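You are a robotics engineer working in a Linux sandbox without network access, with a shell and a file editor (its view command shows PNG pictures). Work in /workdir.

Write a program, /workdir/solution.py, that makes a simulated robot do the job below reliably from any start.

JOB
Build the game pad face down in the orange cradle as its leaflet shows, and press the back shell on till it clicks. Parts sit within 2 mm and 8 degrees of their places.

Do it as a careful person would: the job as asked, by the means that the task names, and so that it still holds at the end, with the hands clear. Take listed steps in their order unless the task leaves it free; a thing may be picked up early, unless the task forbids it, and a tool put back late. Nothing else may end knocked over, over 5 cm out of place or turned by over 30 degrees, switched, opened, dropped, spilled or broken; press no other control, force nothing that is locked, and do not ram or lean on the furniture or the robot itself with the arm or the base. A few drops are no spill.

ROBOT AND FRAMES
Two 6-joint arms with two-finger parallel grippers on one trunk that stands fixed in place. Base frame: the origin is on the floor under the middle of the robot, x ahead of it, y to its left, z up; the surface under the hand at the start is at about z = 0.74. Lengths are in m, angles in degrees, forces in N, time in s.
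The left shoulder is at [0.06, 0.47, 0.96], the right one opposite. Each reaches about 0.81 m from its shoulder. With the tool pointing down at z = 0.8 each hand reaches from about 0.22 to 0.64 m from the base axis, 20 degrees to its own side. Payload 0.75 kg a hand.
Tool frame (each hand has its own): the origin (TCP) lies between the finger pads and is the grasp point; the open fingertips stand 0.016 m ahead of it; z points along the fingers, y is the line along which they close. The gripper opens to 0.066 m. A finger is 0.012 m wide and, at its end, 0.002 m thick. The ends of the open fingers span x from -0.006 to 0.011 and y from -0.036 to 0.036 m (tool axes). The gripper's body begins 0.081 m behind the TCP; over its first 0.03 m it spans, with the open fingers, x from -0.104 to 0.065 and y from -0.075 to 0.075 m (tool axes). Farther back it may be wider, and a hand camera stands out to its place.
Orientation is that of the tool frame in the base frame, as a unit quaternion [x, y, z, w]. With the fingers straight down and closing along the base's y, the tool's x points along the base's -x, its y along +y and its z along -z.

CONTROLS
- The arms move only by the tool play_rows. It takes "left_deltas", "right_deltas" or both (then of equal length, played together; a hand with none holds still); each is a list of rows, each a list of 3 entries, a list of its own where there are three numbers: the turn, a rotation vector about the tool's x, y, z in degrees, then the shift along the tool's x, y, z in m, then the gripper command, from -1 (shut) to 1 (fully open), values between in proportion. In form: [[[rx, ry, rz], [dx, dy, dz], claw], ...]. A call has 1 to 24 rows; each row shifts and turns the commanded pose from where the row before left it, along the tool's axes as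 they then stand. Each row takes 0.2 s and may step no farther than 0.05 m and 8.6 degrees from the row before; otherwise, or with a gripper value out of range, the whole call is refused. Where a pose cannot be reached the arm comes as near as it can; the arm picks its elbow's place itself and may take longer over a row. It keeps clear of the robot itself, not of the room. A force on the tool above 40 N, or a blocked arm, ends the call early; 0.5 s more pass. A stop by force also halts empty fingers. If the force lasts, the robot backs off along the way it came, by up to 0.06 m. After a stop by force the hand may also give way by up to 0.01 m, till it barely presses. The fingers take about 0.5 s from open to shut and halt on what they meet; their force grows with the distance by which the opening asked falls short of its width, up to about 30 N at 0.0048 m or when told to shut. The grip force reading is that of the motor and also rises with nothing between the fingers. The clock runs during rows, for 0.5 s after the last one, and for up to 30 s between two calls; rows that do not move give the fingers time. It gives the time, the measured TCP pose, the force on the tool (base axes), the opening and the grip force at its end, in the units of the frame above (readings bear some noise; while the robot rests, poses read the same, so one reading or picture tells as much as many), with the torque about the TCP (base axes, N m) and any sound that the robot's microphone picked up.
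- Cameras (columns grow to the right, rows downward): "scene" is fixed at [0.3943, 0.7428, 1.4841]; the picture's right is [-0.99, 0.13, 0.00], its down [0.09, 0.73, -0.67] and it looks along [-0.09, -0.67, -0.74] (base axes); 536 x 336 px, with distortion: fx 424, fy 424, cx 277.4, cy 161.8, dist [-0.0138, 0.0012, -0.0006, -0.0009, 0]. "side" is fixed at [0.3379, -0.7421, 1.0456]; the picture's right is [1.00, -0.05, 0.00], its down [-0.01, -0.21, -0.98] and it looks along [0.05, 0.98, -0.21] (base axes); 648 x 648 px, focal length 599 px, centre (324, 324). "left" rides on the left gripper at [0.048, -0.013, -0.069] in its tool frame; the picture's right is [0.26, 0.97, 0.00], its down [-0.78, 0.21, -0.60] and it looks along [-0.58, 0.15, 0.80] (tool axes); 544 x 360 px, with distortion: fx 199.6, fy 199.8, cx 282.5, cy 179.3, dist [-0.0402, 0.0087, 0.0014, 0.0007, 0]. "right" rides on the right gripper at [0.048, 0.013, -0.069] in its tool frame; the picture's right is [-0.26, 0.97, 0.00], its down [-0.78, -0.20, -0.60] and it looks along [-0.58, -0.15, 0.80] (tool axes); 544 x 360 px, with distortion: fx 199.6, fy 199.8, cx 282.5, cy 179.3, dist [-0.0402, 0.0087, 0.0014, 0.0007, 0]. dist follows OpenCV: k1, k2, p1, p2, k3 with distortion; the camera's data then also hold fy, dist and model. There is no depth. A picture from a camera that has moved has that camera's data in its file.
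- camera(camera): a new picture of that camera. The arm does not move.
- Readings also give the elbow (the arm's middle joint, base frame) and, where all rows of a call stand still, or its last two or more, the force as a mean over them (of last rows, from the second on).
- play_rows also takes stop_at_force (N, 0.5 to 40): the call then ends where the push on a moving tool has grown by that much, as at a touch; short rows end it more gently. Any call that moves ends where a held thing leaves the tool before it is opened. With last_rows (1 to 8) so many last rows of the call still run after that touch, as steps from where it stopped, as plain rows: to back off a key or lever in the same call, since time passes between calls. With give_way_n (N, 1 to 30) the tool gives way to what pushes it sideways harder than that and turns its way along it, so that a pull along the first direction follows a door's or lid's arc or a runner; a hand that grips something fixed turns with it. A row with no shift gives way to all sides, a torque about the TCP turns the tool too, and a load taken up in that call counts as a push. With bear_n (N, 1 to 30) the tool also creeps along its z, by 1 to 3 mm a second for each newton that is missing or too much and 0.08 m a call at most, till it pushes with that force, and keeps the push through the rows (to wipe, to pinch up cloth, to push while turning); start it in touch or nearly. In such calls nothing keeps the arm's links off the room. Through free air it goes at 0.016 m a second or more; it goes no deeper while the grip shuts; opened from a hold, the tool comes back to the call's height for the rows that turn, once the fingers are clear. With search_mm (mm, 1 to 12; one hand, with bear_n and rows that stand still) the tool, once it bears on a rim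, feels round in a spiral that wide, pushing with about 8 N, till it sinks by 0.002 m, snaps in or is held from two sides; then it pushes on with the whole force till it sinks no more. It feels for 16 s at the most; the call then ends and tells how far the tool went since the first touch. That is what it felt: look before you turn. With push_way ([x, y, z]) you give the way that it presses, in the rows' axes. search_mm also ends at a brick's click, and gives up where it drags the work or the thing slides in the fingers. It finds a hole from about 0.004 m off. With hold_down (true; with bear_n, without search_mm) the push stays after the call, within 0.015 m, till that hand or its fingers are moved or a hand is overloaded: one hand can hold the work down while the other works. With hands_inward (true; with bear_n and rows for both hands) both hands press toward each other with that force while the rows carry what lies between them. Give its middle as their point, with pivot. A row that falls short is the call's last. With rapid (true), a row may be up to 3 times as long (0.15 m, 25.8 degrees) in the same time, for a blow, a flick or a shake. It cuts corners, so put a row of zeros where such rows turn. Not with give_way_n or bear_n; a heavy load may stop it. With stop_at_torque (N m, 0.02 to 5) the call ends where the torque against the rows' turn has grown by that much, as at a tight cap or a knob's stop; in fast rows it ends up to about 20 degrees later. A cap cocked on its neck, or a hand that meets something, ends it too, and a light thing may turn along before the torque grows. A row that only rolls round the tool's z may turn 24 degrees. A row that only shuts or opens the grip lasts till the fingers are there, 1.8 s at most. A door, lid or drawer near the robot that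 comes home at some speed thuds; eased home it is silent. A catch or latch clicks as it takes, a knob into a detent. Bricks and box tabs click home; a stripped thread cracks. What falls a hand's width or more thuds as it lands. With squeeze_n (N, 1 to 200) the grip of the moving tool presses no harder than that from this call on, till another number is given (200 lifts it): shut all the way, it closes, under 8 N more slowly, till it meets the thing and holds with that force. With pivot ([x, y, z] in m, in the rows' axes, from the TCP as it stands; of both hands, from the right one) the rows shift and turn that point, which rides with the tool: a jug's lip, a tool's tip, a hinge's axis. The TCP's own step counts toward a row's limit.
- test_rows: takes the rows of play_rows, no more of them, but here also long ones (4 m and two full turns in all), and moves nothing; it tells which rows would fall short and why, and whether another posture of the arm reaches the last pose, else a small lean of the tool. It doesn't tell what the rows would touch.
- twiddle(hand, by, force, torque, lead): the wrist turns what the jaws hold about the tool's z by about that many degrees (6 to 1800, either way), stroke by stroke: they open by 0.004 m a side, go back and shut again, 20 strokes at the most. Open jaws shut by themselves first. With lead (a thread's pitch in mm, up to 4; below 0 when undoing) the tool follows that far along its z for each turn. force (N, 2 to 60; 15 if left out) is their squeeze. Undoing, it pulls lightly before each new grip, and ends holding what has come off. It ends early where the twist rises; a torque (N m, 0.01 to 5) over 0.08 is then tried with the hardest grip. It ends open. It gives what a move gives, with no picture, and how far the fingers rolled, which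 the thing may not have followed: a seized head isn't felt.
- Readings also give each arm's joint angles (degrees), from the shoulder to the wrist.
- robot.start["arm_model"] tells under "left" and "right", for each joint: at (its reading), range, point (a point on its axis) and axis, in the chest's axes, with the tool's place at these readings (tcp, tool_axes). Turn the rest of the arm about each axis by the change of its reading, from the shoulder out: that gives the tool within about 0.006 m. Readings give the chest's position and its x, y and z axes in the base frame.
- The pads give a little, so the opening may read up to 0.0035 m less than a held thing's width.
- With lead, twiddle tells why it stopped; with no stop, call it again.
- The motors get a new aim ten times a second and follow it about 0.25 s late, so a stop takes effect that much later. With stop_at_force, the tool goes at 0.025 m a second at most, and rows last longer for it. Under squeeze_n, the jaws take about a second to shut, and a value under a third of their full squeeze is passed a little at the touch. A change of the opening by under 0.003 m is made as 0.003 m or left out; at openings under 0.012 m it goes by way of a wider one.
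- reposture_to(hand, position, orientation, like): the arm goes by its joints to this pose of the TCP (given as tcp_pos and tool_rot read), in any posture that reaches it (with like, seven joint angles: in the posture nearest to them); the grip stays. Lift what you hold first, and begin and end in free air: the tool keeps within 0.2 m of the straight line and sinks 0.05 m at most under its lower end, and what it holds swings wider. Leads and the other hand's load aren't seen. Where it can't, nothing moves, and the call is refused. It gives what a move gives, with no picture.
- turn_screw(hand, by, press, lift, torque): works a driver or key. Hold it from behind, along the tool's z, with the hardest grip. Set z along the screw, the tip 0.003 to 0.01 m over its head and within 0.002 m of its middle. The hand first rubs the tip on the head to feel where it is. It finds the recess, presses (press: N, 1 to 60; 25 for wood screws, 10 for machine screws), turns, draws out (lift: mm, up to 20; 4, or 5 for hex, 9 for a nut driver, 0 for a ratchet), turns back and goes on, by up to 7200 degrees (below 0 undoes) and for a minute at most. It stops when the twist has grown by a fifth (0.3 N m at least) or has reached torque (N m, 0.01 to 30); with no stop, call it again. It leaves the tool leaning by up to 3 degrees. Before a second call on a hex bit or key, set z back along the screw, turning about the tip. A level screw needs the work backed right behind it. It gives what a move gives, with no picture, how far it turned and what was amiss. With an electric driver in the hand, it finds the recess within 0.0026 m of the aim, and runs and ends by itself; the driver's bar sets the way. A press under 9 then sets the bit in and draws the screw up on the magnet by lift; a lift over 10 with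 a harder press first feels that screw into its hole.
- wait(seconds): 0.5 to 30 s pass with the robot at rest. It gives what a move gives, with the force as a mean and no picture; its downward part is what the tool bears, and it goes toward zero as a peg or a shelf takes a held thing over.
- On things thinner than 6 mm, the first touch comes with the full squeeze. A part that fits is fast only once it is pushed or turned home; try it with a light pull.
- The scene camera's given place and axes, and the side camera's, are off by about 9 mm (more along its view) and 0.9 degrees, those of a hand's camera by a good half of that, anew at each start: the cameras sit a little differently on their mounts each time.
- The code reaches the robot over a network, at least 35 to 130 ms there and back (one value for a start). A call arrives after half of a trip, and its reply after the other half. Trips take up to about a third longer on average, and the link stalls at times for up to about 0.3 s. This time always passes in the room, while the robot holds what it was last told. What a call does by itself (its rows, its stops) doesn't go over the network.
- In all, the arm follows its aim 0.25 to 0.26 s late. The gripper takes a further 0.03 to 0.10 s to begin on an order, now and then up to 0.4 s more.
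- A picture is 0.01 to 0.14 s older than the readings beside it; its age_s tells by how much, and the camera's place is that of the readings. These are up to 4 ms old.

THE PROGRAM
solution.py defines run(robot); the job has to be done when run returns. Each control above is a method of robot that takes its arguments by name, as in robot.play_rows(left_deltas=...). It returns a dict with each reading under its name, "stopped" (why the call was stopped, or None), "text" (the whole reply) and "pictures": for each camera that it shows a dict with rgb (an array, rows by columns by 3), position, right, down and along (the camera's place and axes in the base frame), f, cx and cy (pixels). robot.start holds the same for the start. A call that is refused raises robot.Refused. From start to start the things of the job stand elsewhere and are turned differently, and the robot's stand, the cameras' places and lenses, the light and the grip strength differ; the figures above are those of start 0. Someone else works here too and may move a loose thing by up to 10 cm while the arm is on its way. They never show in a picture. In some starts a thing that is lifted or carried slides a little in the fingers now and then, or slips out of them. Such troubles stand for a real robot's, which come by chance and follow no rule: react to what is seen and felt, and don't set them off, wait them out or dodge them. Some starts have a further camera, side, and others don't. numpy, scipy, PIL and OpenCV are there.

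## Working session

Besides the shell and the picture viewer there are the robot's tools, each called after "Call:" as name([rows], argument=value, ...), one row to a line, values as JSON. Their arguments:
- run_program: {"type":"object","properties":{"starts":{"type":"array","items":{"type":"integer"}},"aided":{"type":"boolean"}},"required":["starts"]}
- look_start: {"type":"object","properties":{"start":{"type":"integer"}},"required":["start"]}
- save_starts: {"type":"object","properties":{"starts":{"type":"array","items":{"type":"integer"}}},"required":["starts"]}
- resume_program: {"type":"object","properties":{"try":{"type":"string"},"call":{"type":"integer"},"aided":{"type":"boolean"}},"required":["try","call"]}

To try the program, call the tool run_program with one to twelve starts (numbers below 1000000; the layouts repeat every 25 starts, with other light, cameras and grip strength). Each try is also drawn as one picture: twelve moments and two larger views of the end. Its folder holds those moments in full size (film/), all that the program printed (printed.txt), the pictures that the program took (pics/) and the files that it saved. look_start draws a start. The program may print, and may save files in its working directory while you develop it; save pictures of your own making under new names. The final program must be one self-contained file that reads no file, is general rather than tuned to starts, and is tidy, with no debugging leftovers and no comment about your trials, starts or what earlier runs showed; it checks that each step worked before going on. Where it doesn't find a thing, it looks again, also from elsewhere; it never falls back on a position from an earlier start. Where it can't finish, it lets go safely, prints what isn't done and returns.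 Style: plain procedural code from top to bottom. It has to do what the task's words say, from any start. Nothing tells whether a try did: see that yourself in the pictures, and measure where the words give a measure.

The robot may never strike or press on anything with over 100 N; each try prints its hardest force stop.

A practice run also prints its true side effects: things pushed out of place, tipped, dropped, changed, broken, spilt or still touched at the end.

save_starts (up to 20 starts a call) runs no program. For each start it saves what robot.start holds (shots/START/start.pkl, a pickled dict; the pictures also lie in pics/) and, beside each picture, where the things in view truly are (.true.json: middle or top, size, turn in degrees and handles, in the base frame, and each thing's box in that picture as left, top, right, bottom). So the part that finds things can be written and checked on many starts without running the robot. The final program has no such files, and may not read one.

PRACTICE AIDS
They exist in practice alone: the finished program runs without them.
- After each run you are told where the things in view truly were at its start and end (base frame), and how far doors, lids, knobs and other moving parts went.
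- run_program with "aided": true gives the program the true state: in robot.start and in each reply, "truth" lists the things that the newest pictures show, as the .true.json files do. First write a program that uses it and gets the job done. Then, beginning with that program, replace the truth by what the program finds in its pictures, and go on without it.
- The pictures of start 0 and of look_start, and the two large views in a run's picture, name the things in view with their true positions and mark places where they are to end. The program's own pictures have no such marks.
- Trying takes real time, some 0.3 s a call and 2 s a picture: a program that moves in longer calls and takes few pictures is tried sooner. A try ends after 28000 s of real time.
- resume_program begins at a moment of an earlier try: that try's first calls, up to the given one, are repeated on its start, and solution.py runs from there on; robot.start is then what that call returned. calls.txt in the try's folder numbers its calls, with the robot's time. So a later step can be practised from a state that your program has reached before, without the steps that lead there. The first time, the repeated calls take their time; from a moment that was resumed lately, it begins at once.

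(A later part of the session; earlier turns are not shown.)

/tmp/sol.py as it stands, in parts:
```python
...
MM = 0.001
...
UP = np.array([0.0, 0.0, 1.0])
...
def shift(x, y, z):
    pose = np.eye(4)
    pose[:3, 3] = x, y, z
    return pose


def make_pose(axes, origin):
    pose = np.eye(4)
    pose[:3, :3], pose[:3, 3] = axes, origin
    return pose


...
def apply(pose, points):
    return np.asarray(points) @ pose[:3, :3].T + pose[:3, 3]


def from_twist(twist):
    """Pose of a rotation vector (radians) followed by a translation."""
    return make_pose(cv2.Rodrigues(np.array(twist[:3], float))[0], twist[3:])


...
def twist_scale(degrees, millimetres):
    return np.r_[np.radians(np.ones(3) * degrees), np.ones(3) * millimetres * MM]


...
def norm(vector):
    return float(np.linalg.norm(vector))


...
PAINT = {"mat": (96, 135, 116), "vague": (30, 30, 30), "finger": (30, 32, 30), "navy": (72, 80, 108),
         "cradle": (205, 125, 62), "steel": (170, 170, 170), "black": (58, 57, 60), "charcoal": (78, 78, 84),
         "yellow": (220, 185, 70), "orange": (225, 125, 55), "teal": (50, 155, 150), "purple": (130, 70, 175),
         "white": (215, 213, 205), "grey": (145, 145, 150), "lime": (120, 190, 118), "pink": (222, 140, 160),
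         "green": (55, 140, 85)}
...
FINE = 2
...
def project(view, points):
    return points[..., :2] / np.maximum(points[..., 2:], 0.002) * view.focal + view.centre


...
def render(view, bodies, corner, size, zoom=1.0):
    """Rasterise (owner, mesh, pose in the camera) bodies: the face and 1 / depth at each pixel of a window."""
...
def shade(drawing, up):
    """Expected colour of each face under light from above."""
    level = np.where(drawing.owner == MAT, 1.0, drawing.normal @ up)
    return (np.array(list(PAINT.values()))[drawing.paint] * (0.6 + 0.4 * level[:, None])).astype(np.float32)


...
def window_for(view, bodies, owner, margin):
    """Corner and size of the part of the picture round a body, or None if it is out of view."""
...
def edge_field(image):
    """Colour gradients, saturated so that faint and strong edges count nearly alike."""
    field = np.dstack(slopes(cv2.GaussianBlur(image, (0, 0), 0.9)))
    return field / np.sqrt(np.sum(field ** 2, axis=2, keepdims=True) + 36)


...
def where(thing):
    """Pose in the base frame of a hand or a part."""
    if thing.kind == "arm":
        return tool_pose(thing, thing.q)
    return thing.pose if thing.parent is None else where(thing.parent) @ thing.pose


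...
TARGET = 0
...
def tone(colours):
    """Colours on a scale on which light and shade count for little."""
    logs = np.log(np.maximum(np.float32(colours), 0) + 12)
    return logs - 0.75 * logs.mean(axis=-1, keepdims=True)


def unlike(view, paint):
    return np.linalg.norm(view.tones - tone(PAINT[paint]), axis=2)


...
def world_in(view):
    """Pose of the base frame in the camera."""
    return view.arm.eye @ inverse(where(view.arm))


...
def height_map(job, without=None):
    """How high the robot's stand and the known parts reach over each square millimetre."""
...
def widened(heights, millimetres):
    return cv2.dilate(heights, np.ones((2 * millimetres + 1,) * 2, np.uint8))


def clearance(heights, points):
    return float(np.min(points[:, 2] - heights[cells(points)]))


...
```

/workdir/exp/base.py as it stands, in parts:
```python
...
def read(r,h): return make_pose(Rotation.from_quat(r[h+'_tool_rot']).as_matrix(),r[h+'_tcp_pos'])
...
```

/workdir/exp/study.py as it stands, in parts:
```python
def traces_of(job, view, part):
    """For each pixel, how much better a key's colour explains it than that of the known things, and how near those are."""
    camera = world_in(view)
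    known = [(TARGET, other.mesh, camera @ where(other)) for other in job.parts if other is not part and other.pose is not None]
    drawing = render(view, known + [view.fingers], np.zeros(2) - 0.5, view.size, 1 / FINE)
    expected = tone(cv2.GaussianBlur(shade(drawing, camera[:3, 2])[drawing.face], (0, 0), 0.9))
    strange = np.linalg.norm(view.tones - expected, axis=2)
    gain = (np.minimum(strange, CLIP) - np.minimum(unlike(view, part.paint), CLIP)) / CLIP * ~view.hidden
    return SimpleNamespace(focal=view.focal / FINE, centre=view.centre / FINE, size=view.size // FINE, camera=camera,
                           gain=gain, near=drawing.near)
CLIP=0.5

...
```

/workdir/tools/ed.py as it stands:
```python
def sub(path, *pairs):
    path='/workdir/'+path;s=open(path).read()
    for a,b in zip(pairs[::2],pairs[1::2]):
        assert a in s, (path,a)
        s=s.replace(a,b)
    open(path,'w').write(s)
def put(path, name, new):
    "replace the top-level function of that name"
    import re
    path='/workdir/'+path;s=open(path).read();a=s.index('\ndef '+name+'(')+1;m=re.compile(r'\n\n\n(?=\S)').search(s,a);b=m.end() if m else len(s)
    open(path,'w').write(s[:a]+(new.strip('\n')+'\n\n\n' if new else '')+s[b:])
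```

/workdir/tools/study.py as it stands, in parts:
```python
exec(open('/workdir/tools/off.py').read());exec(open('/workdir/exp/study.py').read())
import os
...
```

View /tmp/a.png

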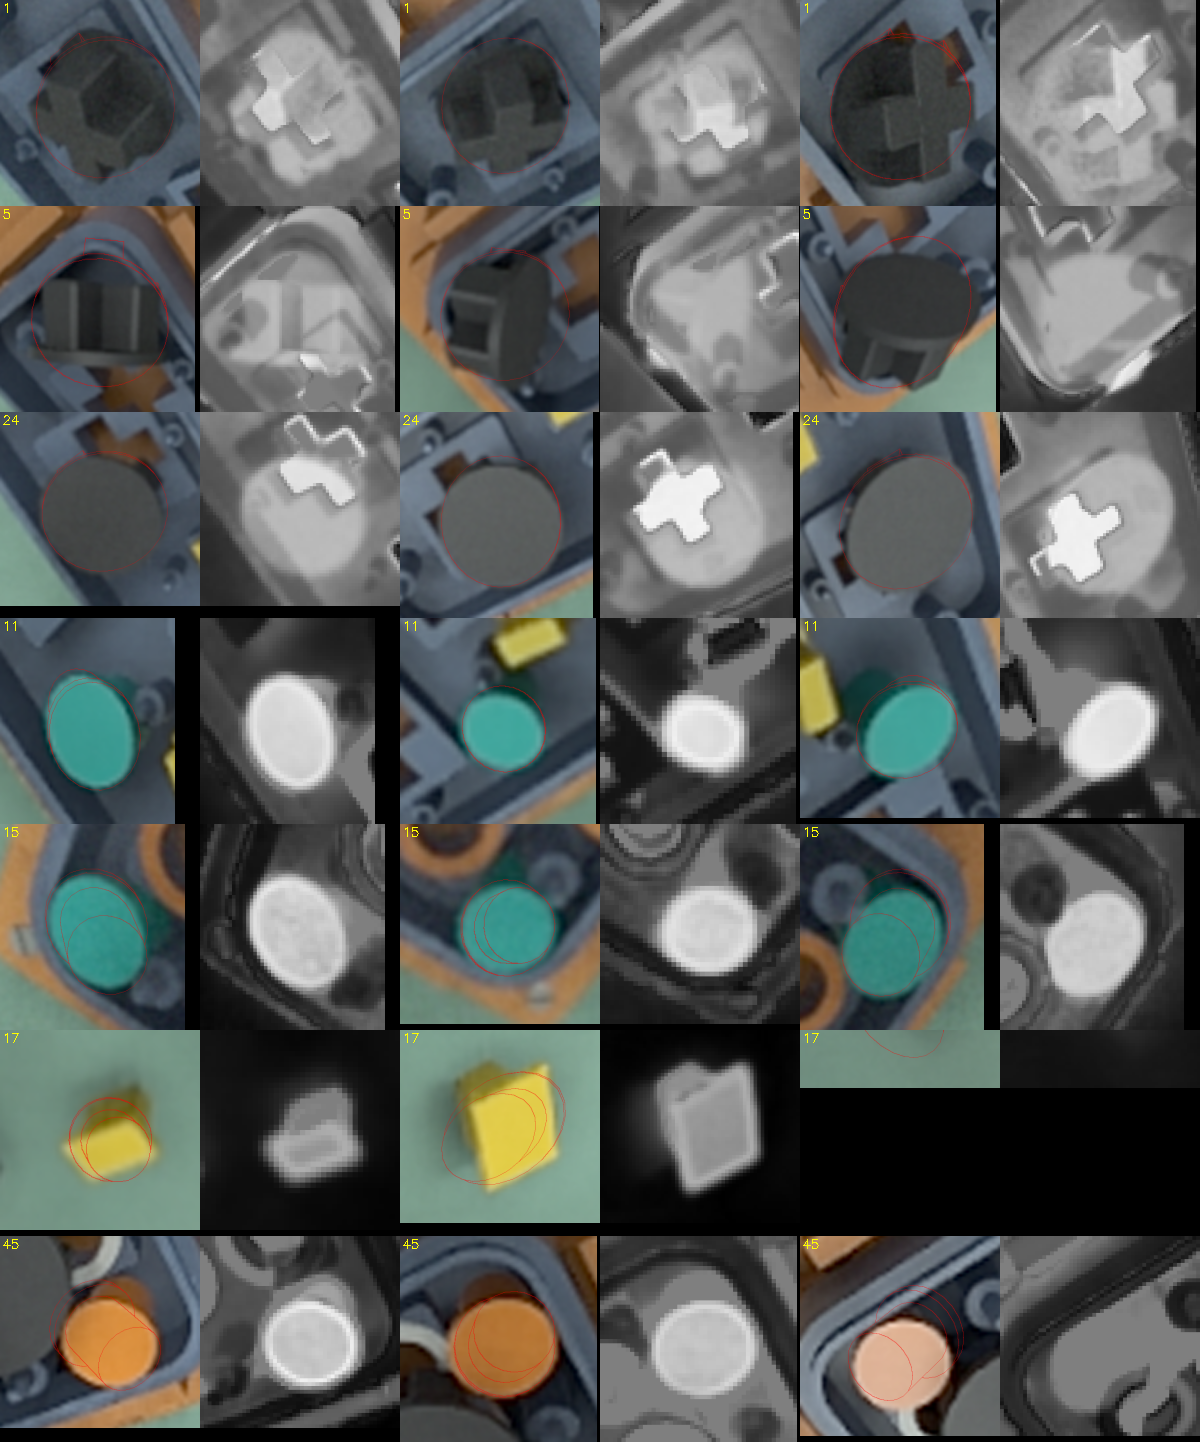

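```bash
cd /workdir && export OMP_NUM_THREADS=1 OPENBLAS_NUM_THREADS=1; python - <<'E'
exec(open('tools/ed.py').read())
sub('exp/study.py','''    expected = tone(cv2.GaussianBlur(shade(drawing, camera[:3, 2])[drawing.face], (0, 0), 0.9))
    strange = np.linalg.norm(view.tones - expected, axis=2)
    gain = (np.minimum(strange, CLIP) - np.minimum(unlike(view, part.paint), CLIP)) / CLIP * ~view.hidden
''','''    expected = cv2.GaussianBlur(shade(drawing, camera[:3, 2])[drawing.face], (0, 0), 0.9)
    other, own = (np.min([np.linalg.norm(view.tones - tone(np.multiply(colours, light)), axis=2) for light in LIGHTS], axis=0)
                  for colours in (expected, PAINT[part.paint]))
    gain = np.tanh(STEEP * (other - own) / (other + own + SOFT)) * ~view.hidden
''','CLIP=0.5','LIGHTS=(0.12,0.2,0.35,0.6,1,1.4);STEEP=1.5;SOFT=0.1')
E
timeout 570 python tools/study.py "[0,1,2]" | tr '|' '\n' | grep '<<<' | tr '\n' '|'; echo; timeout 570 python tools/study.py "[0,3,4,2]" | tr '|' '\n' | grep '<<<'| tr '\n' '|'
```

```text
 1 direct sc315 e[3,0,-12] tilt 16/152 4s <<< |3 teal b sc105 e[1,1,3] tilt 88/81 4s <<< | 10 orange sc125 e[1,0,0] tilt 72/45 2s <<< | 11 teal b sc149 e[4,-2,3] tilt 52/0 2s <<<| 13 direct sc307 e[2,1,-5] tilt 35/55 2s <<< | 17 orange sc-25 e[-86,-37,14] tilt 148/80 2s <<<| 22 teal b sc106 e[0,0,5] tilt 175/0 2s <<< |24 direct sc427 e[3,-1,-1] tilt 19/0 2s <<< |33 direct sc356 e[0,0,-4] tilt 18/35 2s <<< | 38 orange sc102 e[1,-1,-3] tilt 99/180 2s <<<| 44 direct sc-65 e[-16,-55,-19] tilt 34/0 2s <<<| 47 white  sc148 e[16,-20,6] tilt 47/0 2s <<<|
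 1 direct sc293 e[-1,-1,-8] tilt 9/152 3s <<< |3 teal b sc124 e[0,1,2] tilt 97/81 2s <<< | 10 orange sc115 e[4,0,0] tilt 54/45 2s <<< | 11 teal b sc140 e[2,-2,2] tilt 22/0 2s <<<| 13 direct sc304 e[1,2,-4] tilt 36/55 2s <<< |15 teal b sc116 e[0,-1,6] tilt 142/3 3s <<< | 17 orange sc-20 e[-108,-1,10] tilt 51/80 2s <<<|21 orange sc109 e[-5,-1,5] tilt 160/47 5s <<< | 22 teal b sc106 e[0,0,5] tilt 167/0 4s <<< | 38 orange sc103 e[1,0,-2] tilt 39/180 2s <<<| 41 orange sc109 e[4,1,-1] tilt 32/82 2s <<<| 44 direct sc-55 e[-20,-50,-12] tilt 50/0 2s <<<|
```

```bash
cd /workdir && export OMP_NUM_THREADS=1 OPENBLAS_NUM_THREADS=1; cp exp/study.py exp/study1.py; cat > exp/study.py <<'E'
import os
W_EDGE=float(os.environ.get('WE',1));W_COL=float(os.environ.get('WC',1));BR=float(os.environ.get('BR',0.5));W_REST=float(os.environ.get('WR',3))
def gap(tones, colours):
    miss = tones - tone(colours)
    return np.linalg.norm(miss - BR * miss.mean(axis=-1, keepdims=True), axis=-1)

def traces_of(job, view, part):
    camera = world_in(view)
    known = [(TARGET, other.mesh, camera @ where(other)) for other in job.parts if other is not part and other.pose is not None]
    drawing = render(view, known + [view.fingers], np.zeros(2) - 0.5, view.size, 1 / FINE)
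    ground = shade(drawing, camera[:3, 2])[drawing.face]
    other, own = gap(view.tones, cv2.GaussianBlur(ground, (0, 0), 0.9)), gap(view.tones, np.array(PAINT[part.paint]) * 0.8)
    shot = SimpleNamespace(focal=view.focal / FINE, centre=view.centre / FINE, size=view.size // FINE, camera=camera, tones=view.tones,
                           gain=(other - own > 0.05) & (own < 0.3) & ~view.hidden, near=drawing.near, ground=ground, edges=edge_field(view.image[::FINE, ::FINE] * 2))
    shot.empty = agreement(shot, np.s_[:], ground)
    return shot

def agreement(shot, box, drawn):
    edges = edge_field(drawn * 2)
    return W_EDGE * np.sum(edges * (2 * shot.edges[box] - edges), axis=2) - W_COL * 2 * np.minimum(gap(shot.tones[box], cv2.GaussianBlur(drawn, (0, 0), 0.9)), 0.8)

def explained(shots, heights, part, pose):
    """The area (mm2) of its colour that a key at this pose accounts for, less a cost for sinking in or floating."""
    total = 0
    for shot in shots:
        bodies = [(TARGET, part.mesh, shot.camera @ pose)]
        window = window_for(shot, bodies, TARGET, 6)
        if window:
            drawing = render(shot, bodies, *window)
            box = tuple(slice(first, first + count) for first, count in zip(*window))[::-1]
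            drawn = np.where((drawing.near > shot.near[box])[..., None], shade(drawing, shot.camera[:3, 2])[drawing.face], shot.ground[box])
            total += np.sum(agreement(shot, box, drawn) - shot.empty[box]) * 0.35
    points = apply(pose, part.mesh.start)
    misfit = max(0, -clearance(heights[0], points)) + max(0, clearance(heights[1], points) - MM)
    return total / len(shots) - W_REST * misfit / MM


def locate(job, part, shots, spot):
    heights = height_map(job, part)
    heights = -widened(-heights, 1), widened(heights, 6)
    grid = np.mgrid[-60:61:2, -60:61:2, 5:38:2].reshape(3, -1).T * MM + spot[:3, 3]
    votes = 0
    for shot in shots:
        gain = cv2.GaussianBlur(np.float32(shot.gain), (0, 0), part.size[0] * shot.focal / 0.5)
        columns, rows = np.clip(project(shot, apply(shot.camera, grid)).round(), 0, shot.size - 1).astype(int).T
        votes += np.sqrt(gain[rows, columns])
    dice, down = np.random.default_rng(0), shift(*-part.size * UP / 2)
    def rated(pose):
        return explained(shots, heights, part, pose @ down), pose
    tries = [rated(make_pose(turn, grid[votes.argmax()] - 0.004 * max(turn[2, 2], 0) * UP)) for turn in Rotation.random(250, dice).as_matrix()]
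    for count, step in zip(np.geomspace(30, 2, 60).astype(int), np.geomspace(1, 0.1, 60)):
        tries = sorted(tries, key=lambda entry: -entry[0])[:count]
        for _ in range(2):
            tries = [max(entry, rated(entry[1] @ from_twist(step * dice.normal(0, twist_scale(14, 1.8)))), key=lambda entry: entry[0])
                     for entry in tries]
    return tries[0][0], tries[0][1] @ down
E
timeout 570 python tools/study.py "[0,1,2]" | tr '|' '\n' | grep '<<<' | tr '\n' '|'
```

```text
 1 direct sc764 e[-1,-1,-4] tilt 40/152 5s <<< | 5 direct sc369 e[2,-1,-5] tilt 34/66 6s <<<|9 direct sc703 e[0,-1,2] tilt 38/156 7s <<< | 17 orange sc-37 e[-87,-33,2] tilt 59/80 3s <<<| 20 direct sc449 e[0,0,-10] tilt 10/180 6s <<<| 40 direct sc620 e[1,1,-3] tilt 20/160 7s <<< | 44 direct sc-61 e[-14,-53,-22] tilt 11/0 5s <<<|
```

```bash
cd /workdir && ls && wc -l src/*.py exp/study.py
```

```text
exp
pics
runs
shots
solution.py
src
start0
tools
v
  139 src/a_kin.py
   60 src/b_mesh.py
  146 src/c_models.py
  268 src/d_vision.py
   93 src/e_belief.py
  316 src/f_seeing.py
  243 src/g_moving.py
  152 src/h_plan.py
  542 src/i_job.py
   56 exp/study.py
 2015 total
```

```bash
cd /workdir && cat src/a_kin.py src/b_mesh.py src/c_models.py
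```

```text
from itertools import permutations, product
from types import SimpleNamespace

import cv2
import numpy as np
from scipy.spatial.transform import Rotation

MM = 0.001
TABLE_Z = 0.74
HANDS = ("left", "right")
UP = np.array([0.0, 0.0, 1.0])


# ---------------------------------------------------------------- poses

def rot(axis, degrees):
    c, s = np.cos(np.radians(degrees)), np.sin(np.radians(degrees))
    i, j = {"x": (1, 2), "y": (2, 0), "z": (0, 1)}[axis]
    pose = np.eye(4)
    pose[i, i], pose[i, j], pose[j, i], pose[j, j] = c, -s, s, c
    return pose


def shift(x, y, z):
    pose = np.eye(4)
    pose[:3, 3] = x, y, z
    return pose


def make_pose(axes, origin):
    pose = np.eye(4)
    pose[:3, :3], pose[:3, 3] = axes, origin
    return pose


def inverse(pose):
    return make_pose(pose[:3, :3].T, -pose[:3, :3].T @ pose[:3, 3])


def apply(pose, points):
    return np.asarray(points) @ pose[:3, :3].T + pose[:3, 3]


def from_twist(twist):
    """Pose of a rotation vector (radians) followed by a translation."""
    return make_pose(cv2.Rodrigues(np.array(twist[:3], float))[0], twist[3:])


def to_twist(pose):
    return np.r_[Rotation.from_matrix(pose[:3, :3]).as_rotvec(), pose[:3, 3]]


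def adjoint(pose):
    """Matrix that takes a small twist from the pose's own frame to the frame it is given in."""
    matrix = np.kron(np.eye(2), pose[:3, :3])
    matrix[3:, :3] = np.cross(pose[:3, 3], pose[:3, :3].T).T
    return matrix


def twist_scale(degrees, millimetres):
    return np.r_[np.radians(np.ones(3) * degrees), np.ones(3) * millimetres * MM]


def variance(degrees, millimetres):
    return np.diag(twist_scale(degrees, millimetres) ** 2)


def norm(vector):
    return float(np.linalg.norm(vector))


def wrap(degrees, period=360.0):
    return (degrees + period / 2) % period - period / 2


def yaw_of(pose):
    return float(np.degrees(np.arctan2(pose[1, 0], pose[0, 0])))


def tilt_of(pose):
    return float(np.degrees(np.arccos(np.clip(pose[2, 2], -1, 1))))


def apart(a, b):
    """How far two poses lie from each other, seen from above."""
    return norm(a[:2, 3] - b[:2, 3])


def angle_between(a, b):
    return float(np.degrees(np.arccos(np.clip((np.sum(a[:3, :3] * b[:3, :3]) - 1) / 2, -1, 1))))


# ---------------------------------------------------------------- arm kinematics

SHOULDER = {"left": np.array([0.06, 0.47, 0.96]), "right": np.array([0.06, -0.47, 0.96])}
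UPPER_ARM, FOREARM, HAND_LENGTH, UPPER_ARM_BEND = 0.3059, 0.3, 0.2, 11.23
JOINT_LOW = np.array([-110.0, -60.0, 25.0, -95.0, 16.0, -168.0])
JOINT_HIGH = np.array([110.0, 67.0, 160.0, 95.0, 118.0, 168.0])
DOWN = rot("y", 180)


def forward(hand, q):
    """Tool pose for the six moving joints (degrees, signs as on the right arm)."""
    upper, fore = np.radians(q[1] + UPPER_ARM_BEND), np.radians(q[1] + q[2])
    wrist = shift(UPPER_ARM * np.sin(upper) + FOREARM * np.sin(fore), 0,
                  UPPER_ARM * np.cos(upper) + FOREARM * np.cos(fore))
    return (shift(*SHOULDER[hand]) @ rot("z", q[0]) @ wrist @ rot("y", q[1] + q[2]) @ rot("z", q[3])
            @ rot("y", q[4]) @ rot("z", q[5]) @ shift(0, 0, HAND_LENGTH))


def joints_for(hand, pose):
    """Joint angles (elbow up) that give a tool pose, or that stretch toward it if it is too far away."""
    wrist = pose[:3, 3] - HAND_LENGTH * pose[:3, 2] - SHOULDER[hand]
    cosine = np.clip((wrist @ wrist - UPPER_ARM ** 2 - FOREARM ** 2) / (2 * UPPER_ARM * FOREARM), -1, 0.99)
    bend = np.arccos(cosine)
    upper = (np.arctan2(np.hypot(wrist[0], wrist[1]), wrist[2])
             - np.arctan2(FOREARM * np.sin(bend), UPPER_ARM + FOREARM * cosine))
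    waist = np.degrees(np.arctan2(wrist[1], wrist[0]))
    shoulder, elbow = np.degrees(upper) - UPPER_ARM_BEND, np.degrees(bend) + UPPER_ARM_BEND
    m = (rot("z", waist) @ rot("y", shoulder + elbow))[:3, :3].T @ pose[:3, :3]
    wrist_angles = np.arctan2(m[1, 2], m[0, 2]), np.arccos(np.clip(m[2, 2], -1, 1)), np.arctan2(m[2, 1], -m[2, 0])
    return np.r_[waist, shoulder, elbow, np.degrees(wrist_angles)]


def slopes_of(function, values):
    """How the pose that a function gives twists, in its own frame, with each of the values."""
    back = inverse(function(values))
    return np.array([to_twist(back @ function(values + step)) for step in 1e-4 * np.eye(len(values))]).T / 1e-4


def gravity_loads(q):
    """The weight's torque on each joint, in arbitrary units."""
    def height(angles):
        tool = forward("right", angles)
        return (UPPER_ARM * np.cos(np.radians(angles[1] + UPPER_ARM_BEND))
                + 1.6 * (tool[2, 3] - HAND_LENGTH * tool[2, 2]) + 0.1 * tool[2, 2])

    return (height(q) - np.array([height(q + step) for step in 0.01 * np.eye(6)])) / np.radians(0.01)


# ---------------------------------------------------------------- shapes (mm, in each thing's own frame)

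def box(length, width, x=0.0, y=0.0):
    return np.array([(1, -1), (1, 1), (-1, 1), (-1, -1)]) * (length / 2, width / 2) + (x, y)


def circle(diameter, x=0.0, y=0.0, corners=24):
    angles = np.arange(corners) * 2 * np.pi / corners
    return np.c_[np.cos(angles), np.sin(angles)] * diameter / 2 + (x, y)


def rounded(length, width, radius, x=0.0, y=0.0):
    angles = np.radians(np.add.outer([-90, 0, 90, 180], np.linspace(0, 90, 5))).ravel()
    centres = np.repeat(box(length - 2 * radius, width - 2 * radius, x, y), 5, axis=0)
    return centres + radius * np.c_[np.cos(angles), np.sin(angles)]


def cross(span, arm, x=0.0, y=0.0):
    corners = np.outer(1j ** np.arange(4), [span - arm * 1j, span + arm * 1j, arm + arm * 1j]).ravel() / 2
    return np.c_[corners.real + x, corners.imag + y]


def at_height(outline, z):
    return np.c_[outline, np.full(len(outline), z)]


def walls(lower, upper):
    return [[np.array([lower[i - 1], lower[i], upper[i], upper[i - 1]])] for i in range(len(lower))]


def loft(colour, levels, holes=()):
    """Faces of a solid through (outline, height) levels, with holes right through it."""
    rings = [at_height(outline, z) for outline, z in levels]
    low = [at_height(hole, levels[0][1]) for hole in holes]
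    high = [at_height(hole, levels[-1][1]) for hole in holes]
    faces = [[rings[-1]] + high, [rings[0][::-1]] + low]
    for lower, upper in zip(rings, rings[1:]):
        faces += walls(lower, upper)
    for lower, upper in zip(low, high):
        faces += walls(lower[::-1], upper[::-1])
    return [(colour, loops) for loops in faces]


def slab(colour, outline, bottom, top, holes=()):
    return loft(colour, [(outline, bottom), (outline, top)], holes)


def make_mesh(faces):
    """Arrays (m) of the edges and planes of a list of (colour, loops) faces."""
    loops = [(i, loop * MM) for i, (_, face) in enumerate(faces) for loop in face]
    normal = np.array([np.cross(face[0], np.roll(face[0], -1, axis=0)).sum(axis=0) for _, face in faces])
    return SimpleNamespace(
        start=np.vstack([loop for _, loop in loops]),
        end=np.vstack([np.roll(loop, -1, axis=0) for _, loop in loops]),
        face=np.concatenate([np.full(len(loop), i) for i, loop in loops]),
        normal=normal / np.linalg.norm(normal, axis=1, keepdims=True),
        middle=np.array([face[0].mean(axis=0) * MM for _, face in faces]),
        paint=np.array([list(PAINT).index(colour) for colour, _ in faces]), light=1.0)


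# ---------------------------------------------------------------- the game pad, its cradle and the fingers

PAINT = {"mat": (96, 135, 116), "vague": (30, 30, 30), "finger": (30, 32, 30), "navy": (72, 80, 108),
         "cradle": (205, 125, 62), "steel": (170, 170, 170), "black": (58, 57, 60), "charcoal": (78, 78, 84),
         "yellow": (220, 185, 70), "orange": (225, 125, 55), "teal": (50, 155, 150), "purple": (130, 70, 175),
         "white": (215, 213, 205), "grey": (145, 145, 150), "lime": (120, 190, 118), "pink": (222, 140, 160),
         "green": (55, 140, 85)}
BUTTON_COLOURS = ("orange", "teal", "white", "purple")
BUTTON_HOLES = ((-55, 10), (-35, 10), (-55, -10), (-35, -10))
FINGERTIP = np.array([4.9, 0, 16.46]) * MM


def pin(x, y, boss, boss_top, width, waist, top):
    levels = [(circle(size, x, y, 12), z) for size, z in ((width, boss_top), (width, waist), (0.54 * width, top))]
    return slab("navy", circle(boss, x, y, 16), 3, boss_top) + loft("navy", levels)


def front_shell_faces(ring_colours):
    inside = rounded(159.1, 49.1, 8.4)
    round_holes = [circle(12, x, y) for x, y in BUTTON_HOLES]
    menu_holes = [box(12.45, 6.05, x, -11) for x in (-9.5, 9.5)]
    cross_holes = [cross(26.7, 9.7, 45)]
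    faces = (slab("navy", rounded(168, 58.1, 12.9), 0, 14, [inside])
             + slab("navy", rounded(162.2, 52.3, 10), 14, 16.6, [inside])
             + slab("navy", inside, 0, 3, round_holes + menu_holes + cross_holes)
             + slab("navy", rounded(38, 38, 1.5, -45), 3, 8.9, round_holes)
             + slab("navy", rounded(38, 12, 1.5, 0, -11), 3, 8.9, menu_holes)
             + slab("navy", rounded(32, 32, 1.5, 45), 3, 8.9, cross_holes))
    for colour, (x, y), hole in zip(ring_colours, BUTTON_HOLES, round_holes):
        faces += slab(colour, circle(17.7, x, y), 8.9, 9.1, [hole])
    for x, y in ((45, 19), (45, -19), (-45, 19), (-45, -19), (12, 3), (-12, 3)):
        faces += pin(x, y, 5.6, 11.5, 3.15, 12.3, 16.1)
    return faces + pin(72, 6, 8, 16.1, 4, 21, 23) + pin(-72, 6, 8, 16.1, 4, 21, 23)


def guide(length, width, x, y, outward):
    """A block of the cradle with its inner top edge cut away."""
    foot, (dx, dy) = box(length, width, x, y), 2.5 * np.array(outward)
    top = box(length - abs(dx), width - abs(dy), x + dx / 2, y + dy / 2)
    return loft("cradle", [(foot, 5), (foot, 14.3), (top, 17.4)])


def cradle_faces():
    faces = slab("cradle", rounded(200, 84, 6), 0, 5)
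    for end in (-1, 1):
        faces += slab("cradle", box(18, 58, 75 * end), 5, 11) + slab("cradle", box(6, 6.6, 0, 25.6 * end), 5, 11)
        faces += guide(7, 28, 88 * end, 0, (end, 0))
        for side in (-1, 1):
            faces += slab("steel", circle(5.6, 93.1 * end, 34 * side, 16), 5, 6.2)
            faces += guide(16, 7, 64.1 * end, 33 * side, (0, side))
    return faces


def key_faces(colour, stem, flange, stem_length, height):
    return slab(colour, stem, 0, stem_length) + slab(colour, flange, stem_length, height)


def button_faces(colour):
    """Glare makes the white button look wider than the others."""
    glare = 0.4 * (colour == "white")
    return key_faces(colour, circle(11.1 + glare), circle(15.2 + glare), 12.4, 14.4)


def pad_faces(colour, length, width, holes, domes):
    faces = slab(colour, rounded(length, width, 3), 0, 2, [circle(3.7, x, y, 12) for x, y in holes])
    for x, y in domes:
        faces += loft(colour, [(circle(11.4, x, y, 16), 2), (circle(5.8, x, y, 16), 3.95)])
        faces += slab("black", circle(4.8, x, y, 12), 3.95, 4.1)
    return faces


def board_faces():
    return (slab("green", rounded(153, 43, 5), 0, 1.8, [circle(4.65, x, 6, 16) for x in (-72, 72)])
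            + slab("white", box(27.8, 13.8, 0, 11), 1.8, 10.8) + slab("steel", circle(20, 38, -6), 1.8, 6.7)
            + slab("black", box(20, 5.6, -36, -8), 1.8, 5))


def back_shell_faces():
    outline = rounded(168, 58, 12.8)
    return loft("charcoal", [(outline, 0), (outline, 16), (rounded(167.6, 57.6, 12.8), 16.8)])


def finger_levels(opening, side):
    """Cross sections of one finger in the tool's frame, from its root to its tip."""
    sections = ((-68, -26, 24, 7, 27), (-51, -23, 30, 6, 25), (-40, -19.5, 28, 5.3, 21), (-30, -15.5, 20, 4.4, 18),
                (-20, -13.04, 17.12, 3.49, 14.1), (16.46, 0, 9.87, -0.06, 1.69))
    return [(box(front - rear, thick, (front + rear) / 2, side * (opening / MM / 2 + gap + thick / 2)), z)
            for z, rear, front, gap, thick in sections]


def finger_mesh(opening):
    faces = []
    for side in (1, -1):
        levels = finger_levels(opening, side)
        faces += loft("finger", levels[-2:]) + loft("vague", levels[:-1])
    return make_mesh(faces)


# Lengths in mm. bite: how far the fingertips pass the point gripped; floor: the lowest they may come, over the
# part's foot; play: how well it is lined up over its guides. Heights over the seat: it meets the guides at gate,
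# surely is in them below inside, is released at let_go and is never aimed under lowest. squeeze: the grip in N.
KINDS = {
    "cradle": {},
    "shell": dict(bite=4, floor=3, play=1.0, gate=6.4, inside=3.5, let_go=0.8, lowest=-1.2, squeeze=25),
    "key": dict(bite=3.5, floor=5, play=0.5, gate=12.4, inside=9.6, let_go=7.7, lowest=6.8, squeeze=30),
    "pad": dict(bite=2.5, floor=-1.5, play=0.7, gate=4.6, inside=2.8, let_go=1.5, lowest=-0.5, squeeze=10),
    "board": dict(bite=3, floor=3.5, play=0.7, gate=6.9, inside=3.5, let_go=1, lowest=-1, squeeze=20),
    "lid": dict(bite=4, floor=4, play=0.5, gate=2.6, inside=1.9, let_go=1.3, lowest=-0.7, squeeze=25),
}


def make_part(name, kind, faces, turns, seat, grips):
    """turns: how many turns about z look alike; grips: (x, y, z, turn of the hand, width)."""
    mesh = make_mesh(faces)
    return SimpleNamespace(name=name, kind=kind, mesh=mesh, paint=faces[0][0], size=np.ptp(mesh.start, axis=0),
                           turns=turns, seat=shift(*np.array(seat) * MM), grips=grips, pose=None, parent=None,
                           sure=False, touched=False, upset=False, done=False, tries=0, missed=[], hints=[], **KINDS[kind])


def make_parts():
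    """The cradle, then the parts in the order of the leaflet."""
    across = [(x, 0, 9, turn, 58) for turn in (0, 180) for x in (0, -20, 20, -38, 38)]
    pins = (0, 19), (0, -19)
    sides = [(0, y, 1, 90, 38) for y in (0, -6, 6, -10, 10)] + [(x, 0, 1, 0, 46) for x in (0, -8, 8)]
    menu_key = key_faces("yellow", box(11.4, 5.2), box(15, 9.4), 11.4, 13.8)
    return [
        make_part("cradle", "cradle", cradle_faces(), 2, (0, 0, 0), []),
        make_part("front shell", "shell", front_shell_faces(["steel"] * 4), 1, (0, 0, 11), across),
        *[make_part(name, "key", menu_key, 2, (x, -11, -2.5), [(0, 0, 12.6, 0, 9.4), (0, 0, 12.6, 90, 15)])
          for name, x in (("first menu key", -9.5), ("second menu key", 9.5))],
        make_part("direction key", "key", key_faces("black", cross(25.3, 8.3), circle(30, corners=32), 12.4, 14.6),
                  4, (45, 0, -3.5), [(0, 0, 13.5, turn, 30) for turn in range(0, 90, 15)]),
        *[make_part(colour + " button", "key", button_faces(colour), 24, (0, 0, -3.3), [(0, 0, 13.4, 0, 15)])
          for colour in BUTTON_COLOURS],
        make_part("menu contact pad", "pad", pad_faces("pink", 36, 26, ((12, 8), (-12, 8)), ((9.5, -6), (-9.5, -6))),
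                  1, (0, -5, 11.5), [(0, y, 1, turn, 36) for y in (6.5, 3, 0, -4) for turn in (90, 270)]
                  + [(x, 0, 1, turn, 26) for x in (0, -7, 7) for turn in (0, 180)]),
        make_part("direction contact pad", "pad", pad_faces("grey", 38, 46, pins, circle(2, corners=4) * (10, 9.5)),
                  2, (45, 0, 11.5), sides),
        make_part("button contact pad", "pad", pad_faces("lime", 38, 46, pins, box(20, 20)), 2, (-45, 0, 11.5), sides),
        make_part("circuit board", "board", board_faces(), 1, (0, 0, 16.1),
                  [(0, 11, 7, turn, 27.8 if turn % 180 else 13.8) for turn in range(0, 360, 90)]),
        make_part("back shell", "lid", back_shell_faces(), 2, (0, 0, 14), across[:5]),
    ]
```

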